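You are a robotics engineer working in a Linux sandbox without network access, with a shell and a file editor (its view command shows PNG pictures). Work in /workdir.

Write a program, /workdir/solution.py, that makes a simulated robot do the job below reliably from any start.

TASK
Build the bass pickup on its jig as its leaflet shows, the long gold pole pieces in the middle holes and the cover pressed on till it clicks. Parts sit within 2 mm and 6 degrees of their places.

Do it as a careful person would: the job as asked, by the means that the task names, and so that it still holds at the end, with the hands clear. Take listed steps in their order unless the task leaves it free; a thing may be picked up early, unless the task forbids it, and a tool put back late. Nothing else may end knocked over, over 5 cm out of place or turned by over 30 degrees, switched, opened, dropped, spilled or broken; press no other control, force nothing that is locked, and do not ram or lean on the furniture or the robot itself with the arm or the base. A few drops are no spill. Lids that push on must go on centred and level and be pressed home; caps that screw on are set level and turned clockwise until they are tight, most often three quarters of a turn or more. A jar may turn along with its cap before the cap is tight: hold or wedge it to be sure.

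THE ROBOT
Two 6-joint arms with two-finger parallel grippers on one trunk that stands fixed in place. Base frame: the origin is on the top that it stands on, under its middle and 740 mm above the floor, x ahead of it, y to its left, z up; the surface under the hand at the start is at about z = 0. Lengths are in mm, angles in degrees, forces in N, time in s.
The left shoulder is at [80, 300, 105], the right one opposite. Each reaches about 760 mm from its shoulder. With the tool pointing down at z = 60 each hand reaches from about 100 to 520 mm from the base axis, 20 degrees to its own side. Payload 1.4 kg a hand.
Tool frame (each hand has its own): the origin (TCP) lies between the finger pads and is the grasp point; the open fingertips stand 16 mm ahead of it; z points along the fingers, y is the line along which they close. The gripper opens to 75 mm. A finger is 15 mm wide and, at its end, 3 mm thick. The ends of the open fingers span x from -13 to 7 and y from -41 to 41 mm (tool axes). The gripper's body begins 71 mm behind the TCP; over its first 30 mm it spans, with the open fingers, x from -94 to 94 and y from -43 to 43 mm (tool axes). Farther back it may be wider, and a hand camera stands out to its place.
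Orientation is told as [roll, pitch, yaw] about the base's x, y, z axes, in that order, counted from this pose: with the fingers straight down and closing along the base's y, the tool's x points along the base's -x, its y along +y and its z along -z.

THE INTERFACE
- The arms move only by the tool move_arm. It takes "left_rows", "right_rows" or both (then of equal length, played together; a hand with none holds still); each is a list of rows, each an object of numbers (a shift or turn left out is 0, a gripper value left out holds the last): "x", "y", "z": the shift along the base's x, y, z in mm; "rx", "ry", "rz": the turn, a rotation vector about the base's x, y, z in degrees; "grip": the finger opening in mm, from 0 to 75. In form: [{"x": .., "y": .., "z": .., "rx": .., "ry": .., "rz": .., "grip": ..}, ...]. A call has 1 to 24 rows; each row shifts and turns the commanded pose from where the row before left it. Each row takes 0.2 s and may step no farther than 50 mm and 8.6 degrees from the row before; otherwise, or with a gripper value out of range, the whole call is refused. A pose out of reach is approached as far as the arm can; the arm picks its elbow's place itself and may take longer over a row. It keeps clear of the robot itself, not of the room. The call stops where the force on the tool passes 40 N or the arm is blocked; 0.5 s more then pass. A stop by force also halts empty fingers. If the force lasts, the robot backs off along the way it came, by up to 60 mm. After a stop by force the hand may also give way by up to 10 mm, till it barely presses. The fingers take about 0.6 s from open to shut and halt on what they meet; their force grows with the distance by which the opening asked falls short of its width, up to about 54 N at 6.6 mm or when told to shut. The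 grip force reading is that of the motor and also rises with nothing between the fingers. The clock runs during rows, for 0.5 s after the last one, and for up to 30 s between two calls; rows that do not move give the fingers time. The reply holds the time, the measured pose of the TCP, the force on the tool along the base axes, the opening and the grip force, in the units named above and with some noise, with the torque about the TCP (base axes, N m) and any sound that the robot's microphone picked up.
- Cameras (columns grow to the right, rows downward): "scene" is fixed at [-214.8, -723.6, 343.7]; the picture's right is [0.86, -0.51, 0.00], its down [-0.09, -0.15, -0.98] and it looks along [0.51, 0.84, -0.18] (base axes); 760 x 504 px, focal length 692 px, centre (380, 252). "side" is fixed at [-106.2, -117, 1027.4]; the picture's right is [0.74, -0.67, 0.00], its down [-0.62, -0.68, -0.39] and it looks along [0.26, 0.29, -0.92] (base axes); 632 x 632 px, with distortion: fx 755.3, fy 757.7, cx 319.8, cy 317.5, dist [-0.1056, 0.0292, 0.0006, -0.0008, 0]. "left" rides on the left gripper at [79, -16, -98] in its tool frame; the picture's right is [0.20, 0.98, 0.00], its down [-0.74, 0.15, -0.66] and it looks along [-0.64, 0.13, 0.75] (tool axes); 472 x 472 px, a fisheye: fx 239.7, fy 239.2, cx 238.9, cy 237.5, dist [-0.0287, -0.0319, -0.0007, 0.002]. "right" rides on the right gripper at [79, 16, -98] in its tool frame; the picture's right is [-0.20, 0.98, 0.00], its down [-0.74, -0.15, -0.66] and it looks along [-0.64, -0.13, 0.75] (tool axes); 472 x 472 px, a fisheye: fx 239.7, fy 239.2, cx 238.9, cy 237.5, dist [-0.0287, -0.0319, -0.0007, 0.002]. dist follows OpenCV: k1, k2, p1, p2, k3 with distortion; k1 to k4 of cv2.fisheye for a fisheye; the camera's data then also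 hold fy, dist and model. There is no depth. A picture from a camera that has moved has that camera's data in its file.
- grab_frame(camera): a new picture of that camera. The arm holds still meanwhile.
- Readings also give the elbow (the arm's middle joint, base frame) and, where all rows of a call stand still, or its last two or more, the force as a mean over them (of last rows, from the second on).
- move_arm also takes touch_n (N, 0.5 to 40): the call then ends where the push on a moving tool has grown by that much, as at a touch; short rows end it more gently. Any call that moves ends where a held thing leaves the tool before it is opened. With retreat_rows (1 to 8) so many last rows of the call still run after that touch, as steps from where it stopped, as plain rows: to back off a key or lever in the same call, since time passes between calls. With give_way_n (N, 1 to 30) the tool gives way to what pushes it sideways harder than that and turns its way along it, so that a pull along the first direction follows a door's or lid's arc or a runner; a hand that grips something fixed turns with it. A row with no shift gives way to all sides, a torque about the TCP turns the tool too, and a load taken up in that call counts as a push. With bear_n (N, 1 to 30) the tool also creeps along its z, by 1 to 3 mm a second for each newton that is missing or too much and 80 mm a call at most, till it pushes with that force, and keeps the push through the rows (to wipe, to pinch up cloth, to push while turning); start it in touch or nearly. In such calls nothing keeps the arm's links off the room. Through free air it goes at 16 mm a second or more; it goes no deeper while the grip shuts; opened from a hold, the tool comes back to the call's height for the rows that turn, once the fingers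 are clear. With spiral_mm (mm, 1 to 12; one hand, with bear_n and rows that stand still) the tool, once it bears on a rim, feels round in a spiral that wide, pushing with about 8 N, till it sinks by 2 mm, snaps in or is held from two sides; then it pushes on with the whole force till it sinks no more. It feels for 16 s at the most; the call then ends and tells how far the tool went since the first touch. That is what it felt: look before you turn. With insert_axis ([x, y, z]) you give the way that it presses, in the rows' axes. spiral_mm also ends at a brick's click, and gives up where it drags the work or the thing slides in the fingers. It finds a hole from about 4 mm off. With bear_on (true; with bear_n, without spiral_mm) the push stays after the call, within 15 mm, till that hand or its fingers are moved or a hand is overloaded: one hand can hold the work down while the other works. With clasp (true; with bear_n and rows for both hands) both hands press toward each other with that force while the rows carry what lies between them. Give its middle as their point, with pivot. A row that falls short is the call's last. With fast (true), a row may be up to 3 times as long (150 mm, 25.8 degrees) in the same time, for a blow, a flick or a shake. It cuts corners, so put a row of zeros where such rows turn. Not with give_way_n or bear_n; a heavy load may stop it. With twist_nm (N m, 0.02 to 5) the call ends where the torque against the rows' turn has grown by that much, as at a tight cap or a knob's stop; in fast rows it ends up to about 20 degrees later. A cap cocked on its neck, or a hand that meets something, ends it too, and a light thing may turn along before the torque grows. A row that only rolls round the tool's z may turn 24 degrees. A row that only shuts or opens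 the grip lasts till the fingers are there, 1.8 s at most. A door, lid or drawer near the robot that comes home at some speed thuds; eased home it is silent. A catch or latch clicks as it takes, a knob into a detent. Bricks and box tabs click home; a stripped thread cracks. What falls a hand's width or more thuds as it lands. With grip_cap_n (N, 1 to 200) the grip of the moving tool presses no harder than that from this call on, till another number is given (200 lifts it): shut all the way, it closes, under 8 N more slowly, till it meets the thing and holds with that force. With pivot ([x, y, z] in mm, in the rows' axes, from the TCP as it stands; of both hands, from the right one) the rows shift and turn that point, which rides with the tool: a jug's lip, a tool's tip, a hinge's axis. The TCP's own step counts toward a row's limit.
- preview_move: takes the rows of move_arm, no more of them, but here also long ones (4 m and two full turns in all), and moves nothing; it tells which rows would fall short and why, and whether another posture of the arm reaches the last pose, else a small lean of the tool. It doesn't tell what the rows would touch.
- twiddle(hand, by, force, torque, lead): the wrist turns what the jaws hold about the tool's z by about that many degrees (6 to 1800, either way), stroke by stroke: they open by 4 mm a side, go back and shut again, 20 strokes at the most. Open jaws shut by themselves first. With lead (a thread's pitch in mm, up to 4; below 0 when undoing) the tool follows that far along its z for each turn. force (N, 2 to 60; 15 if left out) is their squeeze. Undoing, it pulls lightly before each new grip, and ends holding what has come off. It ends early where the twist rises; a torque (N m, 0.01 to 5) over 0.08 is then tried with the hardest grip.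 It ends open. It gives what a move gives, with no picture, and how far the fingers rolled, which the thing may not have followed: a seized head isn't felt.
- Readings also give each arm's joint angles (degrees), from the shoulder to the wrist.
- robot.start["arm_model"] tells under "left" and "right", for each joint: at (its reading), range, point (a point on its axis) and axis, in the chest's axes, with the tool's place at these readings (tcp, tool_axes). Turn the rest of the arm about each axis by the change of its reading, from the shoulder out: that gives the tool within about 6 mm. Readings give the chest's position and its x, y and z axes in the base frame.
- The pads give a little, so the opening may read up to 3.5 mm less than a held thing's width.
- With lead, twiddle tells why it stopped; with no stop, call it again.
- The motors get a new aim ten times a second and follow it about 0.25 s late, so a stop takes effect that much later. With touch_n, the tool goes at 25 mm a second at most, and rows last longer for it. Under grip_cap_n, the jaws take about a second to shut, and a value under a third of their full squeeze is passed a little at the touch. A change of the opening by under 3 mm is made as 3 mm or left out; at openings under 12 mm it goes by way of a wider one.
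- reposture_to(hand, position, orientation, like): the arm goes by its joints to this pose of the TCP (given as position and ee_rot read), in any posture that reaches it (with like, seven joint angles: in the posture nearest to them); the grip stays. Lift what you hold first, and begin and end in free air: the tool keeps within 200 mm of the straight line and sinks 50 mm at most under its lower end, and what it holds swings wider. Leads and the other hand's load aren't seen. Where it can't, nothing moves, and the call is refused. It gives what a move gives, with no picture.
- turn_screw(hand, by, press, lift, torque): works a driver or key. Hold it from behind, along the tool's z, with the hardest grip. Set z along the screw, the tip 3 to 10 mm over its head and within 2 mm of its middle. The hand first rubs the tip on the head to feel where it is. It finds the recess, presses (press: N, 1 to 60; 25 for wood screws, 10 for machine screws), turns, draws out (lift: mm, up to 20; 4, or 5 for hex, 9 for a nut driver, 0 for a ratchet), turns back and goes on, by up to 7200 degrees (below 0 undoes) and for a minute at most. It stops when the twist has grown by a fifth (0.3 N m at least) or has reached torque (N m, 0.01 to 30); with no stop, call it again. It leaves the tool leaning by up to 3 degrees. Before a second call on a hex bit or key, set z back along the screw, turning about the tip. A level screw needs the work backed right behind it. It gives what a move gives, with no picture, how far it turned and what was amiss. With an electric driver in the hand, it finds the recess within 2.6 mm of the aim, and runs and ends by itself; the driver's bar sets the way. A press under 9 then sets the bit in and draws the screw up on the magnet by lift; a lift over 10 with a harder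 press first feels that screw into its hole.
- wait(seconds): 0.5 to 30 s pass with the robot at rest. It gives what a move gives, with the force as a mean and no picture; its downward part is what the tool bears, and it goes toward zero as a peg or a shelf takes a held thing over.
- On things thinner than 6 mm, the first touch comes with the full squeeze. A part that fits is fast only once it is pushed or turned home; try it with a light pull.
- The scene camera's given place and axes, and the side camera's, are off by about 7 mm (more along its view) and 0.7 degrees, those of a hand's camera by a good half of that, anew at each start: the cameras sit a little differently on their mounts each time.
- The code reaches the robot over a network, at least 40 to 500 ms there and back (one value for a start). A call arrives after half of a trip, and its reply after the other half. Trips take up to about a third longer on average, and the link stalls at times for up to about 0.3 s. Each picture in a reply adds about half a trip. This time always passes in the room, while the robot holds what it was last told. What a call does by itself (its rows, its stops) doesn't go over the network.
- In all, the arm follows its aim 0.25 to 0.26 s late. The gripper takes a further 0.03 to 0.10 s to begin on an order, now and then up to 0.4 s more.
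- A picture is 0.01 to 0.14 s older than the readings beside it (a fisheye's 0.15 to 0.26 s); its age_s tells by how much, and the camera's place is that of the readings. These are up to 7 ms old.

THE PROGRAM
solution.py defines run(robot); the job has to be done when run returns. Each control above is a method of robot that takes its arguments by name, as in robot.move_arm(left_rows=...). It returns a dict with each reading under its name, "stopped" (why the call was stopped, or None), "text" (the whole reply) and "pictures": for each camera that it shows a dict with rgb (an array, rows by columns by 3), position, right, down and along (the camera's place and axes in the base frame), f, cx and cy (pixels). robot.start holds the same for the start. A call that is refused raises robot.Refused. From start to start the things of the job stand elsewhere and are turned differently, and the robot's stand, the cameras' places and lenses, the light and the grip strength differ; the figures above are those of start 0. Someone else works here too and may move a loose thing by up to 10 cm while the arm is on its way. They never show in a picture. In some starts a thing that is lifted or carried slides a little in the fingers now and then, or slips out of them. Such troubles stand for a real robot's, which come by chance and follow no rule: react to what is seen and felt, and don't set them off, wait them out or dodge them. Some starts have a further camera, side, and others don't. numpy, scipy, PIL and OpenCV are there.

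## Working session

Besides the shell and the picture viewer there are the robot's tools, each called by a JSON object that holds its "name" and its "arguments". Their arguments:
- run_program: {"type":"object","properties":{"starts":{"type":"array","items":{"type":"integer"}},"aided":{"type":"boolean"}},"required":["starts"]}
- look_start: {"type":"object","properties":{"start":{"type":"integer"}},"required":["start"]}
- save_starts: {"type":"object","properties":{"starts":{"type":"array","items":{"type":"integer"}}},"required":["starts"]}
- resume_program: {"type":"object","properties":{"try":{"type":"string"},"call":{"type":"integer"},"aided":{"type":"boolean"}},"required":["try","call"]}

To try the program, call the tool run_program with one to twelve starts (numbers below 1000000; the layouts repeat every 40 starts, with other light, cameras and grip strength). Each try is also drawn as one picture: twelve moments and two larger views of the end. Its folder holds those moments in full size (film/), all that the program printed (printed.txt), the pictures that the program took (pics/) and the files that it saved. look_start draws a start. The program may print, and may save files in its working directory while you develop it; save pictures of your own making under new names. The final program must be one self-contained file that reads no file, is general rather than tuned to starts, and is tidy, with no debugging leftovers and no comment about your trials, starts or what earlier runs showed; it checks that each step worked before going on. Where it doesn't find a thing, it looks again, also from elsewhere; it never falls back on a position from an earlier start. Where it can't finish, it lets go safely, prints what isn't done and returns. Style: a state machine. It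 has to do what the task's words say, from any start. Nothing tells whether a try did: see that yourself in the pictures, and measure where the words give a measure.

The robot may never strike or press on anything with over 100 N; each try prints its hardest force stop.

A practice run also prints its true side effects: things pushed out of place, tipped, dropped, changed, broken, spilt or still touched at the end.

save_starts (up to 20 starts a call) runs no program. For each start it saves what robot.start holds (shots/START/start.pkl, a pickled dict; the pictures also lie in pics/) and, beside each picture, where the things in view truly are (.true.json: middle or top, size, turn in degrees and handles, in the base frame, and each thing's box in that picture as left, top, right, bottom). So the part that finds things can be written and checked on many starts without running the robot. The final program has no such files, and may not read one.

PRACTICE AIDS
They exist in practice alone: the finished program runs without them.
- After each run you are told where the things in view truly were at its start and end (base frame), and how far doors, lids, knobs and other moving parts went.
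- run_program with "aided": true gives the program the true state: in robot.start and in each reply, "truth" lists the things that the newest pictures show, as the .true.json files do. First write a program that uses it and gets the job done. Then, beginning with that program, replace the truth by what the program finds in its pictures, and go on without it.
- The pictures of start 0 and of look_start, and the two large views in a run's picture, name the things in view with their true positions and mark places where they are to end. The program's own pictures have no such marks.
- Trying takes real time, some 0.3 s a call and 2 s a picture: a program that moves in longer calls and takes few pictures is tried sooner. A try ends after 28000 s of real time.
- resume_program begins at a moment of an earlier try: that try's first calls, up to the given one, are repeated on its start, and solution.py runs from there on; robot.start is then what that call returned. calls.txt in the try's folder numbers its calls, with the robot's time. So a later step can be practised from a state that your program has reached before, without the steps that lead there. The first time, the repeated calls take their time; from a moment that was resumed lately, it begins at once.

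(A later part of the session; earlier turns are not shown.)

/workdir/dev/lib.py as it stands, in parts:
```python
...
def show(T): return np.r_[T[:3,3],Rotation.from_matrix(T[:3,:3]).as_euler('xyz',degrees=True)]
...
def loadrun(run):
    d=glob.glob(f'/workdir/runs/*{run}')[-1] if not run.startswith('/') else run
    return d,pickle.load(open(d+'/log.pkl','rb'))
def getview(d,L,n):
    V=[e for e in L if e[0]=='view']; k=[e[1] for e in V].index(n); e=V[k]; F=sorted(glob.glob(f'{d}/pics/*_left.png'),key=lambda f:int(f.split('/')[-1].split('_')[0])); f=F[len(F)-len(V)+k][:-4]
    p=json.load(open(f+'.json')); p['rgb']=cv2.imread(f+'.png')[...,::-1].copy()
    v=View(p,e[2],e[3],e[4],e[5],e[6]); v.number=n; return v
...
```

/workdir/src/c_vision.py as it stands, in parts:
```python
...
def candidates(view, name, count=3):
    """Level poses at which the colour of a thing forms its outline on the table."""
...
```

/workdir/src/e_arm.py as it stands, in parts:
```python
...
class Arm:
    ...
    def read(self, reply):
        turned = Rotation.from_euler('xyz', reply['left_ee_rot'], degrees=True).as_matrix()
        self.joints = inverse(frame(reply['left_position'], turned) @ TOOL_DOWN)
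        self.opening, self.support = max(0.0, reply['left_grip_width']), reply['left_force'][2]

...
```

```bash
cd /workdir && cat src/f_sight.py
```

```text
# ----------------------------------------------------------------------------- perception

Memory = namedtuple('Memory', 'joints from_hand merit')


def lies_flat(pose):
    return abs(pose[2, 3]) < 7 and tilt_of(pose) < 4.5


def on_table(pose):
    return shift(z=-pose[2, 3]) @ levelled(pose)


def table_around(view, name, pose):
    """The share of bare table top around a thing."""
    length, width = KINDS[name].size
    ring = apply(levelled(pose), np.c_[rounded(length + 70, width + 70, width / 2 + 35), np.zeros(16)])
    return np.average(view.matches('table', ring), weights=view.shows(ring) + 1e-6)


def tones_at(view, points):
    return sample(view.tone, view.project(points)[None])[0]


def read_rack(view, rack):
    """The metal of each pole in the full rack; empty unless just four of them show a golden side."""
    skin = np.vstack([arc(0, 0, z, 4)[:, :3] for z in (14, 18, 22, 26)])
    skins = [apply(rack, skin + (x, y, 0)) for x, y in RACK_SLOTS]
    metals = ['gold' if tones_at(view, points)[:, 1].max() > 0.62 else 'silver' for points in skins]
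    return metals if metals.count('gold') == 4 and view.shows(np.vstack(skins)).all() else []


def pole_rise(view, top):
    """How far a pole's top stands above the point `top`; None if the copper wall of the empty hole shows."""
    if tones_at(view, top + np.c_[grid((-2, 0, 2), (-2, 0, 2)), np.zeros(9)])[:, 0].min() < -0.75:
        return None
    rises = np.arange(-3, 10, 0.25)
    tones = tones_at(view, top + 3.2 * unit((top - view.eye) * (1, 1, 0)) + rises[:, None] * (0, 0, 1))
    return rises[np.argmax(norm(tones - tones[0], axis=1) > 0.08)]


class Sight:
    """Takes pictures, remembers where things were seen, and learns the arm's errors from them.

    A Kalman filter holds the offsets of the six joints and the jig's place (x, y, yaw). It is
    fed by things that lie flat on the table and by the jig, which is screwed down.
    """

    def __init__(self, robot, arm):
        self.robot, self.arm = robot, arm
        self.mount, self.view, self.seen, self.mistaken = None, None, {}, []
        self.perched = {'baseplate'}  # the things that may lie on others
        self.state = np.zeros(9)
        self.doubt = np.diag(np.square([0.01, 0.7, 0.7, 3, 3, 3, 300, 300, 90]))

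    def hand_at(self, joints):
        return forward(joints + self.state[:6])

    def joints_for(self, hand):
        return inverse(hand) - self.state[:6]

    @property
    def hand(self):
        return self.hand_at(self.arm.joints)

    def as_seen(self, name):
        return self.hand_at(self.seen[name].joints) @ self.seen[name].from_hand

    def where(self, name):
        if name == 'jig':
            return shift(*self.state[6:8]) @ turn('z', self.state[8])
        pose = self.as_seen(name)
        return on_table(pose) if lies_flat(pose) else pose

    def look(self):
        picture = self.robot.grab_frame(camera='left')['pictures']['left']
        if self.mount is None:
            axes = Rotation.from_matrix(np.array([picture['right'], picture['down'], picture['along']]).T)
            self.mount = inv(forward(self.arm.joints)) @ frame(picture['position'], axes.as_matrix())
        table_tone = self.view.table_tone if self.view else None
        self.view = View(picture, self.arm.joints, self.hand, self.mount, self.arm.opening, table_tone)
        return self.view

    def calibrate_mount(self):
        """Finds where the camera truly sits on the hand, from the outline of the open fingers."""
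        view = self.look()
        view.fingers = Shape()
        found = fit(view, OPEN_FINGERS, view.hand, (4, 3.5, 5, 0.3, 0.3, 0.3))
        if found.support > 0.75:
            self.mount = inv(found.pose) @ view.camera
        return found.support > 0.75

    def learn(self, view, found, is_jig):
        """Corrects the joint offsets, and the view with them, by a thing that stands on the table."""
        from_hand, rows = inv(view.hand) @ found.pose, [0, 1, 2, 3, 4, 5] if is_jig else [2, 3, 4]

        def mismatch(state):
            pose = forward(view.joints + state[:6]) @ from_hand
            ideal = shift(*state[6:8]) @ turn('z', state[8]) if is_jig else on_table(pose)
            return untwist(inv(nearest_half_turn(ideal, pose)) @ pose)[rows]

        self.doubt += np.diag(np.square([0.02, 0.08, 0.08, 0.15, 0.1, 0.1, 0, 0, 0]))
        noise = (4 * found.doubt + np.diag(np.square([1.5, 1.5, 0.7, 0.3, 0.3, 0.4])))[np.ix_(rows, rows)]
        error = mismatch(self.state)
        rates = np.array([mismatch(self.state + step) - error for step in 0.01 * np.eye(9)]).T / 0.01
        surprise = inv(rates @ self.doubt @ rates.T + noise)
        if error @ surprise @ error < 40:
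            gain = self.doubt @ rates.T @ surprise
            self.state -= gain @ error
            self.doubt -= gain @ rates @ self.doubt
        view.hand = self.hand_at(view.joints)

    def note(self, name, view, found):
        """Remembers a sighting and learns from it; gives its pose in the corrected view."""
        if name in self.seen:
            found = found._replace(pose=nearest_half_turn(found.pose, self.where(name)))
        elif name == 'jig':
            found = found._replace(pose=nearest_half_turn(found.pose, turn('z', -90)))
            self.state[6:] = *found.pose[:2, 3], yaw_of(found.pose)
        self.seen[name] = Memory(view.joints, inv(view.hand) @ found.pose, self.merit(view, found))
        if name == 'jig' or (lies_flat(found.pose) and self.seen[name].merit > 0.45):
            self.learn(view, found, name == 'jig')
        return self.as_seen(name)

    def expect(self, name, pose):
        """Remembers where a thing has fallen from the hand."""
        self.seen[name] = Memory(self.arm.joints, inv(self.hand) @ on_table(pose), 0)
        self.perched.add(name)

    def forget(self, name):
        self.mistaken.append((name, self.where(name)[:2, 3]))
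        del self.seen[name]

    @staticmethod
    def merit(view, found):
        return found.support - norm(found.pose[:3, 3] - view.eye) / 1000

    def detect(self, view, name, shape):
        """Searches a whole picture for a thing; the best sighting that could be it, or None."""
        lean, sightings = 1.5 + np.sqrt(self.doubt[3, 3] + self.doubt[4, 4]), []
        for guess in candidates(view, name):
            depth = norm(guess[:3, 3] - view.eye) ** 2 / view.eye[2] * np.radians(lean) / 2
            if name in self.seen:
                guess = nearest_half_turn(guess, self.where(name))
            if name in self.perched:
                starts = [guess @ shift(z=11.5) @ turn(axis, angle)
                          for axis, angle in (('x', 0), ('x', 20), ('x', -20), ('y', 14), ('y', -14))]
                sightings += [fit(view, shape, start, (5, 4, 2, 7, 6, 5), depth=depth + 15) for start in starts]
            else:
                sightings.append(fit(view, shape, guess, (5, 5, 2, lean, lean, 5), depth=depth))
        return max((s for s in sightings if self.plausible(view, name, s, lean)), key=lambda s: s.quality, default=None)

    def plausible(self, view, name, found, lean):
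        place, perched = found.pose[:3, 3], name in self.perched
        distance = norm(place - view.eye)
        height = place[2] - (np.clip(place[2], 0, 55) if perched else 0)
        if name != 'jig' and 'jig' in self.seen and norm(place[:2] - self.state[6:8]) < 45:
            return perched and found.quality > 0.7 and found.colour > 0.55 and distance < 250 and height < 5
        if self.merit(view, found) < 0.55 and any(name == n and norm(place[:2] - p) < 35 for n, p in self.mistaken):
            return False
        return (found.quality > 0.62 and found.colour > 0.55 and distance < 420
                and norm(place[:2] - ARM_BASE[:2]) < REACH and norm(place[:2]) > 75
                and table_around(view, name, found.pose) > 0.15
                and abs(height) < 4 + 1.5 * distance * np.radians(lean)
                and tilt_of(found.pose) < 3 * lean + (32 if perched else 4))

    def scan(self, view, shapes):
        """Looks for things in a picture and notes those that it shows better than before."""
        for name, shape in shapes.items():
            found = self.detect(view, name, shape)
            if found and name in self.seen:
                elsewhere = norm((found.pose - self.where(name))[:2, 3]) > 45
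                if self.merit(view, found) < self.seen[name].merit - (0 if elsewhere else 0.15):
                    continue
                if elsewhere:
                    del self.seen[name]
            if found:
                self.note(name, view, found)
```

```bash
cd /workdir && cat src/h_job.py
```

```text
# -------------------------------------------------------------------------------- the job

SURVEY = [np.array([-heading, *posture, 90, 0], float) for heading, posture in (
    (-20, (-15, 105, 80)), (-60, (5, 90, 80)), (25, (5, 90, 80)), (-80, (-20, 110, 80)), (65, (-15, 105, 80)),
    (120, (-20, 110, 80)), (-20, (25, 62, 85)), (-150, (-20, 110, 80)))]
TRAVEL_HEIGHT = 80.0
SETBACKS = 9


class Job:
    """The state machine. Each state is a method that gives the next state."""

    def __init__(self, robot):
        self.arm = Arm(robot)
        self.sight = Sight(robot, self.arm)
        self.built = []          # poses of the fitted parts in the jig's frame
        self.metals = ()         # what stands in each slot of the rack
        self.slot = None         # the slot of the pole in work
        self.plans = []          # the plans that this step has tried, the present one last
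        self.overview = None     # the picture of the part and what lies around it
        self.rest = None         # the hand's pose at which the held part can be set down
        self.held = None         # the part in the hand's frame, while it is held
        self.drop = None         # the way down from an aligned pose
        self.setbacks = 0
        self.trouble = None

    def run(self):
        state = self.calibrate
        while state:
            try:
                state = state()
            except Blocked as stop:
                state = None if state == self.give_up else self.retry(self.recover, f'the arm was stopped ({stop})')

    def retry(self, state, trouble):
        self.setbacks, self.trouble = self.setbacks + 1, trouble
        return state if self.setbacks <= SETBACKS else self.give_up

    # ------------------------------------------------------------------ what the job knows

    @property
    def step(self):
        return STEPS[len(self.built)]

    @property
    def part(self):
        return PARTS[self.step.part]

    @property
    def is_pole(self):
        return self.step.part.endswith('pole')

    @property
    def source(self):
        return 'rack' if self.is_pole else self.step.part

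    @property
    def loose(self):
        """The shapes of the things that are still to be fetched, by name."""
        names = {'rack' if step.part.endswith('pole') else step.part for step in STEPS[len(self.built):]}
        return {name: rack_shape(self.metals) if name == 'rack' else KINDS[name].shape for name in KINDS if name in names}

    @property
    def plan(self):
        return self.plans[-1]

    @property
    def in_source(self):
        return shift(*RACK_SLOTS[self.slot], RACK_FLOOR) if self.is_pole else np.eye(4)

    @property
    def seat(self):
        """This step's seat in the jig's frame."""
        return self.step.seat if self.step.base is None else self.built[self.step.base] @ self.step.seat

    def fitted(self, first=0):
        return total(PARTS[step.part].shape.at(pose) for step, pose in zip(STEPS[first:], self.built[first:]))

    def lose(self, pose):
        """Notes that the part has left the fingers at `pose`."""
        if self.is_pole:
            self.setbacks = SETBACKS
        else:
            self.sight.expect(self.step.part, pose)

    def ends(self, seat, pose):
        """Where the part's two ends stand from their places."""
        points = np.array([(side * self.part.length / 2, 0, 0) for side in (-1, 1)])
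        return apply(inv(nearest_half_turn(seat, pose)) @ pose, points) - points

    # ------------------------------------------------------------------------------ seeing

    def sight_jig(self, view, blockers=Shape()):
        """The jig's pose in a picture; also follows the part that takes the next one."""
        found = fit(view, JIG + self.fitted(), self.sight.where('jig'), (4, 4, 3, 1, 1, 1.5), blockers.solids)
        if found.support < 0.55:
            return None
        before, jig, base = view.hand, self.sight.note('jig', view, found), self.step.base
        if base is not None:
            blockers = blockers.at(view.hand @ inv(before)) + self.fitted(base + 1).at(jig)
            found = fit(view, PARTS[STEPS[base].part].shape, jig @ self.built[base],
                        (0.4, 0.4, 0.02, 0.02, 0.02, 0.4), blockers.solids)
            if found.support > 0.6 and found.seen > 0.35:
                self.built[base] = inv(jig) @ found.pose
        return jig

    def sight_source(self, view, spread):
        """The pose of the part where it lies or stands, or None if it isn't there."""
        found = fit(view, self.loose[self.source], self.sight.as_seen(self.source), spread)
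        return self.sight.note(self.source, view, found) @ self.in_source @ self.plan.source_turn if found.support > 0.5 else None

    def holds_part(self):
        return abs(self.arm.opening - self.part.width + 1.3) < 4

    def sight_held(self, view):
        """Follows the part in the fingers; tells whether the picture shows it."""
        if self.is_pole:
            found = fit(view, self.part.shape, view.hand @ self.held, (0.5, 0.1, 0.8, 0.1, 0.7, 0.01))
            if found.support > 0.5:
                self.held = inv(view.hand) @ found.pose
            return True
        found = fit(view, self.part.shape, view.hand @ self.held, (1, 0.6, 1, 1, 1.5, 0.7))
        slid = fit(view, self.part.shape, view.hand @ centred(self.held), (5, 1, 4, 3, 6, 1.5))
        found = slid if slid.support > found.support + 0.06 else found
        if found.support > 0.45:
            self.held = inv(view.hand) @ found.pose
        return found.support > 0.45

    def sight_seat(self):
        """Looks at the held part and its seat; gives the seat's pose, or None."""
        view = self.sight.look()
        if not self.holds_part() or not self.sight_held(view):
            return None
        jig = self.sight_jig(view, self.part.shape.at(view.hand @ self.held))
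        return None if jig is None else jig @ self.seat @ self.plan.seat_turn

    def sight_placed(self, view, jig):
        """The pose of the part that was let go over its seat, or None if it isn't there."""
        seat = jig @ self.seat
        if self.is_pole:
            rise = pole_rise(view, apply(seat, (0, 0, self.part.top)))
            return None if rise is None else seat @ shift(z=rise if rise > 2.5 else 0)
        blockers = self.fitted(1).at(jig).solids if self.step.part == 'black coil' else ()
        found = max((fit(view, self.part.shape, seat @ shift(z=z), (0.7, 0.7, 2, 1.5, 1.5, 1), blockers) for z in (0, 5)),
                    key=lambda sighting: sighting.support - 0.02 * abs((inv(seat) @ sighting.pose)[2, 3]))
        return found.pose if found.support > 0.45 and np.abs(self.ends(seat, found.pose)[:, :2]).max() < 2 else None

    # ------------------------------------------------------------------------------- moves

    def joints_for(self, hand):
        return within_reach(hand, self.sight.joints_for)

    def change_for(self, way):
        """The change of the joints that shifts the hand."""
        return self.joints_for(shift(*way) @ self.sight.hand) - self.arm.joints

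    def rise(self, height, step=15):
        """Lifts the fingertips straight up to a height, if they are lower."""
        missing = height - apply(self.sight.hand, TIP_MIDDLE)[2]
        if missing > 7:
            self.arm.ascend(self.change_for((0, 0, missing)), step)

    def travel(self, joints, grip=None):
        self.rise(TRAVEL_HEIGHT)
        hand = self.sight.hand_at(joints)
        missing = TRAVEL_HEIGHT - apply(hand, TIP_MIDDLE)[2]
        above = self.joints_for(shift(z=missing) @ hand) if missing > 0 else joints
        self.arm.arrive(joints, self.arm.route(above, self.load_is_clear) + [(above, 40)], grip)

    def load_is_clear(self, joints):
        """Whether the held part keeps off the arm's own shoulder."""
        return self.held is None or depth_in(apply(self.sight.hand_at(joints) @ self.held, self.part.shape.edges[:, :3]),
                                             [PEDESTAL]).max() < -22

    def put_down(self):
        """Lowers the held part at its resting place till that bears it, and lets go."""
        self.travel(self.joints_for(shift(z=14) @ self.rest))
        unloaded = self.arm.support
        for _ in range(5):
            self.arm.descend(self.change_for((0, 0, -4)))
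            if self.arm.support > unloaded + 3.5:
                break
        self.arm.grip(self.part.width + 13)
        pose, self.held = self.sight.hand @ self.held, None
        return pose

    def push(self):
        """Bears down from a touch, till it clicks or the force is reached, and lets up again."""
        force, start, clicks = (32 if self.step.part == 'cover' else 12), self.arm.command, self.arm.clicks
        for _ in range(12):
            if self.arm.support > force or self.arm.clicks > clicks:
                break
            self.arm.descend(self.change_for((0, 0, -np.clip((force - self.arm.support) / 2, 2, 5))))
        self.arm.follow([(start, 6)])

    def look_at(self, pose, spin=0, height=90):
        self.travel(self.joints_for(viewpoint(pose[:3, 3], spin, height)), 75)
        return self.sight.look()

    def survey(self, name):
        """Looks around till a thing has been seen."""
        for posture in SURVEY:
            if name in self.sight.seen:
                break
            self.travel(posture + np.array([15, 0, 0, 0, 0, 45]) * (0, 1, -1)[self.setbacks % 3], 75)
            self.sight.scan(self.sight.look(), self.loose if self.built else {'jig': JIG, **self.loose})
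        return name in self.sight.seen

    # ---------------------------------------------------------------------------- planning

    def obstacles(self):
        """The solids around the part's source and around its seat, and those that are roughly known."""
        built = (JIG + self.fitted()).at(self.sight.where('jig')).solids
        others = total(shape.at(self.sight.where(name)) for name, shape in self.loose.items()
                       if name != self.source and name in self.sight.seen)
        outline = apply(self.sight.where(self.source), np.c_[rounded(*KINDS[self.source].size, 0), np.zeros(16)])
        return built + others.solids, built, [MAST, PEDESTAL, leaflet_behind(outline[:, 0].max())]

    def drawback(self, pose, offset):
        """What speaks against a place along the part: its lever, and things where the fingers come down."""
        landings = apply(pose, [(offset + x, y * (self.part.width / 2 + 7), 0) for x in (-7, 0, 7) for y in (-1, 1)])
        return abs(offset) / 8 + (0 if self.is_pole else 8 * (1 - self.overview.matches('table', landings).mean()))

    def options(self, source):
        """All plans for the part that lies at `source`, judged at both ends of the carry."""
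        part, (near, built, far) = self.part, self.obstacles()
        seat = self.sight.where('jig') @ self.seat @ shift(z=self.step.release)
        turns = [turn('z', yaw) for yaw in range(0, 360, 15 if self.is_pole else 180)]

        def cost(hand, opening, solids):
            return (max(strain(self.sight.joints_for(shift(z=rise) @ hand)) for rise in (0, 25))
                    + crowding(hand_skin(hand, opening), solids, far))

        for offset, lean, roll in itertools.product(part.offsets, range(-20, 41, 5), part.rolls):
            grasp = hold(offset, part.tips, 0, lean, roll)
            seat_turns = turns[::6] if self.is_pole else turns
            placings = [cost(seat @ seat_turn @ grasp, part.width, built) for seat_turn in seat_turns]
            for source_turn in turns:
                pose = source @ source_turn
                taking = over_low_edge(pose, part.width) @ grasp if self.step.part == 'baseplate' else grasp
                failures = sum(norm(untwist(inv(plan.source_turn @ plan.grasp) @ source_turn @ taking)) < 9
                               for plan in self.plans)
                yield Plan(cost(pose @ taking, part.width + 13, near) + min(placings) + self.drawback(pose, offset)
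                           + abs(lean) / 10 + abs(roll) / 3 + 2 * failures,
                           'coil' in self.step.part and (roll != 0 or abs(offset) > 15),
                           source_turn, taking, seat_turns[np.argmin(placings)])

    def choose_plan(self, source):
        """Takes the best plan that the robot finds clear of its own body; tells whether there is one."""
        leeway = 4 * unit((ARM_BASE - source[:3, 3]) * (1, 1, 0))
        for plan in sorted((plan for plan in self.options(source) if plan.cost < 80), key=lambda plan: plan.cost):
            hand = source @ plan.source_turn @ plan.grasp
            postures = [self.sight.joints_for(shift(*way) @ hand) for way in (leeway + (0, 0, 35), leeway, -leeway)]
            if self.arm.can_reach(postures[0], *(joints + self.arm.friction(joints) for joints in postures[1:])):
                self.plans.append(plan)
                return True
        return False

    def better_place(self):
        """The hand's pose that sets the held part down where it is easier to take, or None."""
        def effort(hand):
            joints = self.sight.joints_for(hand)
            return (strain(joints) + crowding(hand_skin(hand, self.part.width + 13), near, far)
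                    + np.abs(joints - self.arm.joints) @ (0.1, 0, 0, 0, 0, 0.02))

        near, _, far = self.obstacles()
        hands = [spot @ turn('z', yaw) @ inv(self.held) for spot in bare_spots(self.overview) for yaw in (0, 180)]
        return next((hand for hand in sorted(hands, key=effort)
                     if effort(hand) < 20 and self.arm.can_reach(self.sight.joints_for(hand))), None)

    # ------------------------------------------------------------------------------ states

    def calibrate(self):
        """Learns how the camera sits on the hand."""
        self.arm.grip(75)
        for posture in SURVEY:
            if self.sight.calibrate_mount():
                return self.study_jig
            self.travel(posture)
        return self.retry(self.calibrate, 'the fingers were not made out in the picture')

    def study_jig(self):
        """Finds the jig and views it from three sides, which brings out the joints' offsets."""
        self.sight.scan(self.sight.look(), {'jig': JIG, **self.loose})
        if not self.survey('jig'):
            return self.retry(self.study_jig, 'the jig was not found')
        for spin in (-60, 0, 60):
            self.sight.scan(self.look_at(self.sight.where('jig'), spin), {'jig': JIG, **self.loose})
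        return self.search

    def search(self):
        return self.inspect if self.survey(self.source) else self.retry(self.search, f'the {self.source} was not found')

    def inspect(self):
        """Looks at the part from close above, where it was last seen."""
        for spin in (0, 70):
            view = self.look_at(self.sight.where(self.source), spin)
            found = self.sight.detect(view, self.source, self.loose[self.source])
            if found:
                pose, self.overview = self.sight.note(self.source, view, found), view
                if self.is_pole:
                    self.metals = self.metals or read_rack(view, pose)
                if self.metals or not self.is_pole:
                    self.sight.scan(view, {name: shape for name, shape in self.loose.items() if name != self.source})
                    return self.approach
        self.sight.forget(self.source)
        return self.retry(self.search, f'the {self.source} was not where it had been seen')

    def approach(self):
        """Steers the open fingers to just above their grasp."""
        if self.is_pole:
            self.slot = self.metals.index(self.step.part.split()[0])
        rise = self.part.top - self.part.tips + 7
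        pose = self.sight.where(self.source) @ self.in_source
        if not self.choose_plan(pose):
            return self.retry(self.inspect, f'no grasp on the {self.step.part} was in reach')
        hover = shift(z=rise) @ self.plan.grasp
        self.travel(self.joints_for(shift(z=12) @ pose @ self.plan.source_turn @ hover), self.part.width + 13)
        for attempt in range(6):
            pose = self.sight_source(self.sight.look(), (4, 4, 3, 1.5, 1.5, 2))
            if pose is None:
                break
            goal = pose @ hover
            error = untwist(inv(self.sight.hand) @ goal)
            if (np.abs(error) < np.array([1.5, 1.2, 2.5, 1.5, 2, 1.5]) * (1 + attempt / 8)).all():
                self.drop = -pose[:3, 2] * (apply(inv(pose), self.sight.hand[:3, 3])[2] - self.plan.grasp[2, 3])
                return self.take
            self.arm.arrive(self.sight.joints_for(goal))
        return self.retry(self.inspect, f'the fingers did not get over the {self.step.part}')

    def take(self):
        """Lowers the fingers, shuts them on the part and lifts it."""
        self.arm.descend(self.change_for(self.drop))
        self.arm.grip(0)
        if not self.holds_part():
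            return self.retry(self.recover, f'the fingers missed the {self.step.part}')
        pose = self.sight_source(self.sight.look(), (1.5, 2, 1.5, 0.5, 0.5, 1))
        self.held = inv(self.plan.grasp) if pose is None else inv(self.sight.hand) @ pose
        self.rest = self.sight.hand
        if self.is_pole:
            self.metals[self.slot] = None
            self.held = centred(self.held)
        self.arm.ascend(self.change_for((0, 0, 15)), 4)
        return self.relocate if self.plan.awkward and len(self.plans) < 3 else self.align

    def relocate(self):
        """Moves a part that could only be taken askew or by its end to where it can be taken squarely."""
        self.rise(TRAVEL_HEIGHT)
        place = self.better_place()
        if place is None:
            return self.align
        self.rest = place
        return self.set_down

    def set_down(self):
        """Puts the held part on the table, to take it anew."""
        self.sight.expect(self.step.part, self.put_down())
        return self.inspect

    def align(self):
        """Steers the held part to just above its seat."""
        hover = shift(z=self.step.meets + 3)
        self.rise(TRAVEL_HEIGHT)
        if not self.holds_part() or not (self.is_pole or self.sight_held(self.sight.look())):
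            return self.retry(self.recover, f'the {self.step.part} was not seen in the fingers')
        seat = self.sight.where('jig') @ self.seat @ self.plan.seat_turn
        self.travel(self.joints_for(shift(z=8) @ seat @ hover @ inv(self.held)))
        for attempt in range(9):
            seat = self.sight_seat()
            if seat is None:
                break
            pose = self.sight.hand @ self.held
            ends = self.ends(seat @ hover, pose)
            error = np.r_[ends.ravel(), tilt_of(inv(seat) @ pose)]
            if (norm(ends[:, :2], axis=1).max() < 0.5 + 0.1 * attempt and np.abs(ends[:, 2]).max() < 2
                    and error[-1] < 1.2 + 0.15 * attempt):
                self.drop = -seat[:3, 2] * (hover[2, 3] + ends[:, 2].mean() - (self.step.release or -2))
                return self.insert
            self.arm.arrive(self.sight.joints_for(seat @ hover @ inv(self.held)))
        return self.retry(self.recover, f'the {self.step.part} did not get over its seat')

    def insert(self):
        """Lowers the part onto its seat."""
        self.arm.descend(self.change_for(self.drop), 2.5)
        seat = self.sight_seat()
        if seat is not None:
            error = self.ends(seat, self.sight.hand @ self.held).ravel()
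            if error[2::3].max() < self.step.engaged:
                return self.release
        return self.retry(self.recover, f'the {self.step.part} did not go in')

    def release(self):
        if self.step.part == 'cover':
            self.push()
        self.arm.grip(self.part.width + 9)
        self.held = None
        return self.check

    def check(self):
        """Makes sure that the part is down on its seat."""
        self.rise(TRAVEL_HEIGHT - 5, 10)
        self.arm.grip(75)
        view = self.sight.look()
        jig = self.sight_jig(view, self.part.shape.at(self.sight.where('jig') @ self.seat))
        if jig is None:
            self.look_at(self.sight.where('jig'), 40 * (self.setbacks % 3 - 1))
            return self.retry(self.check, 'the jig was not made out')
        seat = jig @ self.seat
        pose = self.sight_placed(view, jig)
        if pose is None:
            self.lose(seat)
            return self.retry(self.search, f'the {self.step.part} was not seen on its seat')
        error = self.ends(seat, pose).ravel()
        if error[2::3].max() > 3 or (not self.arm.clicks if self.step.part == 'cover' else error[2::3].max() > 1.6):
            self.drop = error[2::3]
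            return self.retry(self.press, f'the {self.step.part} did not go down')
        self.built.append(self.seat @ twist(untwist(inv(seat) @ pose) * (1, 1, 0, 0, 0, 1)))
        self.setbacks, self.plans = 0, []
        if len(self.built) == len(STEPS):
            return self.finish
        return self.approach if self.is_pole and self.metals else self.search

    def press(self):
        """Presses the part home with the shut fingertips."""
        along = 0.3 * self.part.length * np.clip(np.diff(self.drop)[0] / 2, -1, 1)
        height = self.part.top + max(self.drop) + 8
        goals = [self.seat @ hold(along, height, yaw, 0) for yaw in range(0, 360, 180 if self.part.length else 90)]
        goal = max(goals, key=lambda goal: joint_room(self.sight.joints_for(self.sight.where('jig') @ goal)))
        self.travel(self.joints_for(shift(z=10) @ self.sight.where('jig') @ goal), 0)
        for _ in range(4):
            jig = self.sight_jig(self.sight.look(), self.part.shape.at(self.sight.where('jig') @ self.seat))
            if jig is None:
                break
            if norm((jig @ goal - self.sight.hand)[:3, 3]) < 2:
                self.arm.descend(self.change_for((0, 0, -9 - max(self.drop))))
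                self.push()
                break
            self.arm.arrive(self.sight.joints_for(jig @ goal))
        return self.check

    def recover(self):
        """Goes on after a setback: with the part if the fingers still hold it, else from a look for it."""
        if self.held is not None and self.holds_part():
            self.rise(TRAVEL_HEIGHT, 8)
            return self.align if self.is_pole or self.setbacks % 3 else self.set_down
        fallen, self.held = (None if self.held is None else self.sight.hand @ self.held), None
        self.arm.grip(self.part.width + 13)
        self.rise(TRAVEL_HEIGHT, 8)
        if fallen is None:
            return self.search if 'jig' in self.sight.seen else self.study_jig
        if norm((fallen - self.sight.where('jig') @ self.seat)[:2, 3]) < 10:
            return self.check
        self.lose(fallen)
        return self.search

    def finish(self):
        self.rise(150)

    def give_up(self):
        """Says what isn't done, puts a held part back where it lay and lifts the hand clear."""
        print(f'Stopped because {self.trouble}.')
        print('Not done:', ', '.join(step.part for step in STEPS[len(self.built):]))
        if self.held is not None and self.holds_part():
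            self.put_down()
        self.rise(150)


def run(robot):
    Job(robot).run()
```

```bash
cd /workdir && cat dev/debug.py dev/lib.py dev/edit.py lg.sh v.py build.py; ls dev
```

```text
# ---- development hooks
import pickle, sys, time, traceback
np.set_printoptions(precision=2, suppress=True, linewidth=200, floatmode='fixed', sign=' ')
LOG, CALLS, OUT = [], [0], open('log.txt', 'w')
def dbg(*a): print(*a, file=OUT); OUT.flush()
def _show(T): return np.r_[T[:3, 3], Rotation.from_matrix(T[:3, :3]).as_euler('xyz', degrees=True)]
class Spy:
    def __init__(s, r): s.r = r; s.start = r.start; s.Refused = r.Refused; s.t = 0
    def __getattr__(s, n):
        def call(**k):
            o = getattr(s.r, n)(**k); CALLS[0] += 1; s.t = o.get('time_s', s.t)
            if n not in ('grab_frame', 'preview_move'):
                extra = [l for l in o['text'].split('\n') if not l.startswith(('left_', 'right_', 'chest', 'time_s', 'left joints', 'right joints', 'left_joint', 'right_joint'))]
                dbg('   #%d t%.0f %s n%d %s' % (CALLS[0], s.t, n[:4], len(k.get('left_rows', ())), {a: b for a, b in k.items() if 'rows' not in a or a == 'retreat_rows'} or ''), o['left_position'], 'F', o['left_force'], 'g', o['left_grip_width'], o['left_gripper_force'], o['stopped'] or '', ' | '.join(extra)[:300])
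                if 'truth' in o: LOG.append(('truth', CALLS[0], o['truth']))
            elif n == 'preview_move': pass
            elif 'truth' in o: LOG.append(('truth', CALLS[0], o['truth']))
            return o
        return call
_look = Sight.look
def look(self):
    v = _look(self); v.number = CALLS[0]
    LOG.append(('view', v.number, v.joints, v.hand, v.mount, self.arm.opening, v.table_tone)); return v
Sight.look = look
_fit, DEPTH = fit, [0]
def fit(view, shape, guess, spread, blockers=(), depth=0.0):
    r = _fit(view, shape, guess, spread, blockers, depth); who = sys._getframe(1).f_code.co_name
    if who != 'detect':
        LOG.append(('fit', view.number, who, view.hand, view.mount, shape.__dict__, guess, spread, list(blockers), depth, tuple(r)))
        dbg('     fit@%d %s d' % (view.number, who), untwist(inv(guess) @ r.pose), 'sup %.2f col %.2f seen %.2f' % tuple(r[1:4]))
    return r
_detect = Sight.detect
def detect(self, view, name, *a, **k):
    r = _detect(self, view, name, *a, **k)
    if r: dbg('     detect@%d %s' % (view.number, name), _show(r.pose), 'sup %.2f col %.2f seen %.2f d%d' % (*r[1:4], norm(r.pose[:3, 3] - view.eye)))
    return r
Sight.detect = detect
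_arrive = Arm.arrive
def arrive(self, joints, *a, **k):
    try: _arrive(self, joints, *a, **k)
    finally: dbg('     arrive q', joints.round(), 'miss', self.joints - joints)
Arm.arrive = arrive
_choose = Job.choose_plan
def choose_plan(self, source):
    n = CALLS[0]; r = _choose(self, source); dbg('    >plan after', CALLS[0] - n, r and ('cost %.1f' % self.plan.cost, self.plan.awkward, apply(self.plan.grasp, TIP_MIDDLE).round(), _show(self.plan.grasp @ TOOL_DOWN)[3:].round())); return r
Job.choose_plan = choose_plan
def _tracer(frame_, event, arg):
    if frame_.f_code.co_filename != run.__code__.co_filename or not frame_.f_code.co_qualname.startswith('Job.') or '<' in frame_.f_code.co_qualname: return None
    last = {}
    def local(f, ev, a):
        for k in ('error', 'best', 'level', 'verdict'):
            v = f.f_locals.get(k)
            if v is not None and last.get(k) is not v and (k != 'best' or ev == 'return'):
                last[k] = v; dbg('    >%s %s' % (f.f_code.co_name, k), v if k != 'best' else (round(float(v[0]), 1), _show(v[1])))
        return local
    return local
def _state(name):
    f = getattr(Job, name)
    def g(self):
        dbg('STATE', name, len(self.built), 'off', self.sight.state[:6]); return f(self)
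    g.__name__ = name; setattr(Job, name, g)
import inspect as _inspect
_src = _inspect.getsource(Job) if False else None
_retry = Job.retry
def retry(self, state, trouble):
    dbg('RETRY', len(self.built), trouble); RET.append('%d:%s' % (len(self.built), trouble[-22:])); return _retry(self, state, trouble)
Job.retry = retry; RET = []
for _n in STATE_NAMES: _state(_n)
def run(robot):
    spy = Spy(robot); job = Job(spy); t0 = time.time()
    if 'hook' in globals(): hook(job, spy)
    sys.settrace(_tracer)
    try: job.run()
    except Exception: dbg(traceback.format_exc()); print(traceback.format_exc()[-400:])
    finally:
        sys.settrace(None); pickle.dump(LOG, open('log.pkl', 'wb')); print('built', len(job.built), 'calls', CALLS[0], 'sim %.0f real %.0f' % (spy.t, time.time() - t0), 'click', job.arm.clicks, RET[:8])
import glob,pickle,json,time,sys,os
for _f in sorted(glob.glob('/workdir/src/[a-y]_*.py')): exec(compile(open(_f).read(),_f,'exec'))
np.set_printoptions(precision=2,suppress=True,linewidth=190,floatmode='fixed',sign=' ')
def campose(p): return frame(p['position'],Rotation.from_matrix(np.array([p['right'],p['down'],p['along']]).T).as_matrix())
M0=frame((79.4,-16.4,-97.7),Rotation.from_euler('xyz',[-41.05,0,78.3],degrees=True).as_matrix())
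def show(T): return np.r_[T[:3,3],Rotation.from_matrix(T[:3,:3]).as_euler('xyz',degrees=True)]
def tile(ims,out='/workdir/pics/a.png',cols=3):
    h=max(i.shape[0] for i in ims); w=max(i.shape[1] for i in ims); M=np.zeros((h*((len(ims)+cols-1)//cols),w*min(cols,len(ims)),3),np.uint8)
    for k,i in enumerate(ims): M[h*(k//cols):,w*(k%cols):][:i.shape[0],:i.shape[1]]=i
    cv2.imwrite(out,M[...,::-1])
def draw(v,items,sc=3,box=None,pad=14,gamma=1,text=None):
    P=[]
    for it in items:
        shape,pose=it[:2]; e=visible_parts(v,shape,pose,it[2] if len(it)>2 else ())[0]
        if len(e)==0: continue
        px,n=image_edges(v,pose,e); off,ok=v.nearest_edges(px,n,1.5); P.append((px,ok&(abs(off)<.7)))
    if box is None:
        A=np.vstack([p for p,o in P]); box=np.r_[np.maximum(A.min(0)-pad,0),np.minimum(A.max(0)+pad,472)].astype(int)
    im=(255*(v.image[box[1]:box[3],box[0]:box[2]]/255)**gamma).astype(np.uint8)
    im=cv2.resize(im,None,fx=sc,fy=sc,interpolation=cv2.INTER_CUBIC)
    for px,ok in P:
        for p,o in zip((px-box[:2]+.5)*sc-.5,ok): cv2.circle(im,(int(round(p[0])),int(round(p[1]))),1,(0,255,255) if o else (255,0,255),-1)
    if text: cv2.putText(im,text,(3,14),0,.5,(255,255,0),1)
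    return im
def truth(s):
    th={}
    for f in glob.glob(f'/workdir/shots/{s%40}/pics/*.true.json'):
        for t in json.load(open(f))['things']: th[t['name'] if 'pole' not in t['name'] else (t['name'],tuple(t['centre']))]=t
    return th
def loadrun(run):
    d=glob.glob(f'/workdir/runs/*{run}')[-1] if not run.startswith('/') else run
    return d,pickle.load(open(d+'/log.pkl','rb'))
def getview(d,L,n):
    V=[e for e in L if e[0]=='view']; k=[e[1] for e in V].index(n); e=V[k]; F=sorted(glob.glob(f'{d}/pics/*_left.png'),key=lambda f:int(f.split('/')[-1].split('_')[0])); f=F[len(F)-len(V)+k][:-4]
    p=json.load(open(f+'.json')); p['rgb']=cv2.imread(f+'.png')[...,::-1].copy()
    v=View(p,e[2],e[3],e[4],e[5],e[6]); v.number=n; return v
def mkshape(dd): s=Shape(); s.__dict__.update(dd); return s
def fitsof(L,n): return [e for e in L if e[0]=='fit' and e[1]==n]

if os.path.exists('/workdir/pics/a.png'): os.remove('/workdir/pics/a.png')

CAMERA_MOUNT=M0
def sub(p,*pairs):
    s=open(p).read()
    for a,b in pairs:
        if isinstance(a,tuple):
            i=s.index(a[0]); j=s.index(a[1],i) if a[1] else len(s); s=s[:i]+b+s[j:]
        else:
            assert s.count(a)==1,(p,a,s.count(a)); s=s.replace(a,b)
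    open(p,'w').write(s)
#!/bin/bash
# lg.sh run from to [pattern] : compact log between call numbers
awk -v a=$2 -v b=$3 '/^   #/{n=substr($1,2)+0} /@[0-9]+/{match($0,/@[0-9]+/); n=substr($0,RSTART+1,RLENGTH-1)+0} n>=a&&n<=b' runs/*$1/log.txt | sed -E 's/ off \[.*//; s/ +/ /g; s/\[ /[/g; s/ lag \[.*//; s/\.00//g' | grep -E "${4:-.}" | cut -c1-170
# usage: v.py run n n n ... [s=scale] [raw] [box=a,b,c,d] [c=cols] [g=gamma]; run:n also allowed
exec(open('/workdir/dev/lib.py').read())
o=dict(a.split('=') for a in sys.argv[2:] if '=' in a); ims=[]; C={}
for a in sys.argv[2:]:
    if '=' in a or a=='raw': continue
    run,n=a.split(':') if ':' in a else (sys.argv[1],a); n=int(n)
    if run not in C: C[run]=loadrun(run)
    d,L=C[run]; v=getview(d,L,n); items=[]
    for e in fitsof(L,n):
        X=v.hand@inv(e[3]); items.append((mkshape(e[5]),X@e[10][0],Shape(solids=e[8]).at(X).solids))
    box=np.array([int(x) for x in o.get('box','70,30,400,330').split(',')])
    ims.append(draw(v,[] if 'raw' in sys.argv else items,float(o.get('s',1.75)),box,gamma=float(o.get('g',.8)),text=f'{run}:{n}'))
tile(ims,cols=int(o.get('c',3)))
import glob,sys,re
src=''.join(open(f).read() for f in sorted(glob.glob('/workdir/src/*.py')))
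if 'final' not in sys.argv:
    body=src[src.index('-- states\n'):]; body=body[:re.search(r'\n\S',body).start()]
    names=re.findall(r'\n    def (\w+)\(self\):',body)
    src+=f'\nSTATE_NAMES={names}\n'+open('/workdir/dev/debug.py').read()
    for a in sys.argv[1:]: src+='\n'+open(a).read()
compile(src,'solution.py','exec'); open('/workdir/solution.py','w').write(src); print(len(src.split('\n')),'lines')
Q.pkl
base0.py
bundle.py
debug.py
edit.py
fit0.py
h1.py
h2.py
h3.py
h_map.py
h_probe.py
h_reach.py
kin0.py
last_solution.py
lib.py
mont.py
moved.py
plan_old.txt
shapes.pkl
slides.py
t1.py
t10.py
t11.py
t2.py
t20.py
t21.py
t22.py
t23.py
t24.py
t25.py
t26.py
t27.py
t28.py
t29.py
t3.py
t30.py
t31.py
t32.py
t33.py
t34.py
t35.py
t36.py
t37.py
t38.py
t39.py
t4.py
t40.py
t5.py
t6.py
t7.py
t8.py
t9.py
tones.pkl
tones.py
vis0.py
```

```bash
cd /workdir && ls runs | tail -20 && ./lg.sh 022_start18 0 4000 'STATE|RETRY|plan|detect' | head -60; cat dev/h_probe.py | head -60
```

```text
020_start0
020_start14
020_start17
020_start18
020_start21
020_start22
020_start28
020_start29
020_start30
020_start39
020_start6
020_start8
021_start18
021_start22
022_start0
022_start18
022_start29
022_start39
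022_start57
022_start70
STATE calibrate 0
STATE study_jig 0
 detect@3 cover [299.35 103.72 7.07 4.77 -1.22 97.61] sup 0.98 col 1 seen 0.44 d277
 detect@5 jig [190 131.54 -6.76 6.12 -2.55 88.52] sup 0.86 col 1 seen 1 d295
 detect@5 baseplate [290.34 223.52 16.17 0.30 -1.06 48.32] sup 0.97 col 1 seen 1 d275
 detect@5 rack [206.82 -62.41 0.11 0.08 -0.55 146.89] sup 0.97 col 0.86 seen 0.80 d404
 detect@5 cover [332.17 102.19 0.27 0.60 -0.41 97.47] sup 1 col 1 seen 1 d340
 detect@7 jig [234.26 113.92 4.46 -0.32 0.19 -91.76] sup 0.79 col 0.92 seen 0.98 d213
 detect@7 baseplate [301.09 219.22 14.77 -1.37 -0.76 49.19] sup 1 col 1 seen 0.55 d193
 detect@7 cream coil [77.22 138.97 -0.05 -0.04 0.14 8.74] sup 1 col 1 seen 1 d259
 detect@7 rack [222.72 -66.49 2.61 -0.12 0.10 147.59] sup 0.95 col 0.89 seen 0.80 d327
 detect@7 cover [343.50 100.87 0.91 -0.11 -0.15 98.77] sup 1 col 1 seen 1 d242
 detect@9 jig [233.27 110.35 0.19 -0.40 -0.16 -90.27] sup 0.88 col 1 seen 0.97 d217
 detect@9 baseplate [298.97 219.27 15.25 -0.03 -1.58 49.68] sup 0.97 col 1 seen 1 d235
 detect@9 rack [220.67 -68.60 0.65 0.26 -0.23 147.79] sup 0.95 col 0.83 seen 0.55 d309
 detect@9 cover [341.40 99.53 0.10 0.40 -0.20 98.76] sup 0.99 col 1 seen 0.75 d273
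 detect@11 jig [234.68 108.91 -0.20 -0.32 -0.10 -90.20] sup 0.91 col 1 seen 1 d217
 detect@11 baseplate [299.53 217.74 13.67 0.41 0.80 49.16] sup 0.97 col 1 seen 0.45 d275
 detect@11 rack [221.90 -69.35 0.32 -0.25 0.10 147.92] sup 0.94 col 0.96 seen 0.67 d253
 detect@11 cover [341.78 97.93 -0.18 0.39 0.46 98.01] sup 0.98 col 1 seen 0.71 d273
STATE search 0
STATE inspect 0
 detect@13 baseplate [298.85 219.82 14.82 0.23 -1.37 49.54] sup 0.94 col 1 seen 1 d203
 detect@13 rack [221.54 -65.54 0.26 -0.14 -0.67 147.53] sup 0.98 col 0.90 seen 0.54 d356
 detect@13 cover [341.96 99.82 -1.71 0.38 -0.36 98.66] sup 0.99 col 1 seen 0.70 d271
STATE approach 0
 >plan after 1 ('cost 1.3', False, array([0, 0, -5]), array([-0, 0, 0]))
STATE take 0
STATE align 0
STATE insert 0
STATE release 0
STATE check 0
STATE search 1
STATE inspect 1
 detect@37 cream coil [78.53 136.70 1.61 -0.14 -0.09 9.10] sup 1 col 0.90 seen 1 d213
 detect@37 black coil [326.92 244.92 0.55 0.45 0.40 120.11] sup 0.94 col 0.97 seen 0.66 d340
 detect@37 rack [222.82 -73.18 -1.41 1.48 -1.67 146.19] sup 0.92 col 0.84 seen 0.48 d385
 detect@37 cover [344.99 99.15 0.71 -0.08 0.37 98.64] sup 1 col 1 seen 1 d369
STATE approach 1
 >plan after 947 False
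RETRY 1 no grasp on the cream coil was in reach
STATE inspect 1
 detect@986 cream coil [78.07 138.52 0.96 -0.28 0.01 8.93] sup 1 col 0.94 seen 1 d213
 detect@986 rack [221.98 -71.64 -2.38 1.25 -1.68 146.17] sup 0.92 col 0.92 seen 0.43 d385
 detect@986 cover [344.78 99.54 0.18 0.03 0.22 98.40] sup 1 col 1 seen 1 d370
STATE approach 1
 >plan after 951 False
RETRY 1 no grasp on the cream coil was in reach
STATE inspect 1
 detect@1939 cream coil [78.25 139.06 0.33 -0.38 0.03 8.99] sup 1 col 0.95 seen 1 d211
 detect@1939 rack [222.38 -71.05 -2.80 1.28 -1.67 146.30] sup 0.91 col 0.91 seen 0.44 d383
 detect@1939 cover [344.73 100.49 0.19 -0.02 0.11 98.71] sup 1 col 1 seen 1 d368
STATE approach 1
 >plan after 953 False
RETRY 1 no grasp on the cream coil was in reach
STATE inspect 1
 detect@2894 cream coil [78.21 139.82 0.17 -0.11 -0.09 8.94] sup 1 col 0.93 seen 1 d213
 detect@2894 rack [222.04 -69.31 -2.21 0.92 -1.39 146.60] sup 0.89 col 0.90 seen 0.45 d383
 detect@2894 cover [344.99 100.54 -0.43 -0.10 0.05 98.51] sup 1 col 1 seen 1 d369
STATE approach 1
def hook(job, spy):
    def go():
        r = spy.r; rng = np.random.default_rng(int(r.start['left_position'][0]*10)); out = []
        q0 = job.arm.joints; h0 = forward(q0)
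        def row(a, b): return dict(zip(('x','y','z','rx','ry','rz'), np.r_[(b-a)[:3,3], untwist(b @ inv(a))[3:]].tolist()))
        for i in range(400):
            while True:
                head = rng.uniform(-110, 150); rad = rng.uniform(110, 230)
                g = shift(60, 300) @ turn('z', head) @ shift(rad) @ turn('z', rng.uniform(-115, 115)) @ turn('x', rng.normal(0, 5)) @ hold(0, rng.uniform(0, 25), 0, rng.uniform(-20, 35))
                q = inverse(g)
                if joint_room(q) > 2: break
            mid = np.array([q[0], 0, 90, 85, 90, q[5]]); m0 = np.array([q0[0] + (q[0]-q0[0])/2, 0, 90, 85, 90, 0])
            poses = [h0, forward(m0), forward(mid), shift(z=60) @ g, g]
            o = r.preview_move(left_rows=[row(a, b) for a, b in zip(poses, poses[1:])])
            out.append((g, o['text']))
            if i < 4: dbg({k: v for k, v in o.items() if k != 'pictures'})
        pickle.dump(out, open('probe.pkl', 'wb'))
    job.run = go
```

View /workdir/shots/18/pics/000_scene.png

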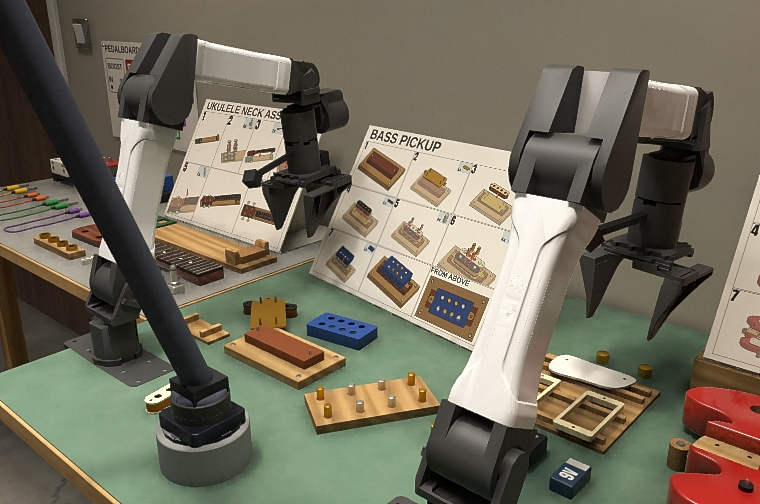

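```bash
cd /workdir && cat dev/tones.py | head -40; cat > dev/t41.py <<'E'
exec(open('/workdir/dev/lib.py').read())
d,L=loadrun('022_start29')
for n in (77,79):
    v=getview(d,L,n)
    print(n,v.table_tone,[show(c)[[0,1,5]] for c in candidates(v,'cream coil')])
E
python dev/t41.py; ./lg.sh 022_start29 60 110 'STATE|RETRY|plan|detect.*cream'
```

```text
exec(open('/workdir/dev/lib.py').read())
from multiprocessing import Pool
import re as _re
def job(d):
    s=int(d.split('start')[1]); out=[]
    try: L=pickle.load(open(d+'/log.pkl','rb'))
    except Exception: return out
    log=open(d+'/log.txt').read().split('\n'); th=truth(s)
    # call number at which each step's take begins
    taken={}; n=0
    for l in log:
        m=_re.match(r' +#(\d+)',l)
        if m: n=int(m.group(1))
        m=_re.match(r'STATE take (\d+)',l)
        if m: taken.setdefault(int(m.group(1)),n)
    names={'cream coil':('cream coil',1),'black coil':('black coil',2),'cover':('blue pickup cover',11)}
    V=[e for e in L if e[0]=='view']
    for e in V[1:]:
        n=e[1]
        if n>taken.get(2,10**9): break
        v=getview(d,L,n)
        for name,(tn,k) in names.items():
            if n>taken.get(k,10**9) or tn not in th: continue
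            t=th[tn]; g=shift(t['centre'][0]-6,t['centre'][1])@turn('z',t['yaw'])
            pts=apply(g,KINDS[name].shape.spots[0][1])
            if v.shows(pts).mean()<.8 or norm(g[:3,3]-v.eye)>380: continue
            f=fit(v,KINDS[name].shape,g,(9,9,2,2,2,4),depth=8)
            if f.support>.8 and f.seen>.7:
                pts=apply(f.pose,KINDS[name].shape.spots[0][1]); pts=pts[v.shows(pts)]
                out.append((os.path.basename(d),n,name,float(f.colour),tones_at(v,pts),v.table_tone,sample(v.image,v.project(pts)[None])[0]))
    return out
if __name__=='__main__':
    D=sorted(glob.glob('/workdir/runs/016_*')+glob.glob('/workdir/runs/020_*')+glob.glob('/workdir/runs/015_*'))
    with Pool(4) as p: R=sum(p.map(job,D),[])
    pickle.dump(R,open('/workdir/dev/tones.pkl','wb')); print(len(R))
77 [ 0.11  0.27  5.01] [array([-52.73, 432.96, 171.00]), array([-17.73, 430.46, 171.00])]
79 [ 0.12  0.28  4.80] [array([-54.37, 435.44, 171.00]), array([-19.37, 432.94,   0.00])]
STATE take 1
STATE relocate 1
STATE set_down 1
STATE inspect 1
RETRY 1 the cream coil was not where it had been seen
STATE search 1
 detect@93 cream coil [-40.01 435.71 -1.86 -0.14 0.03 174.81] sup 1 col 1 seen 1 d389
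STATE inspect 1
 detect@95 cream coil [-55.11 437.05 1.83 -1.54 -3.01 175.09] sup 1 col 0.56 seen 1 d218
STATE approach 1
 >plan after 1 ('cost 1.9', False, array([0, 0, 8]), array([0, -0, 0]))
STATE take 1
STATE align 1
```

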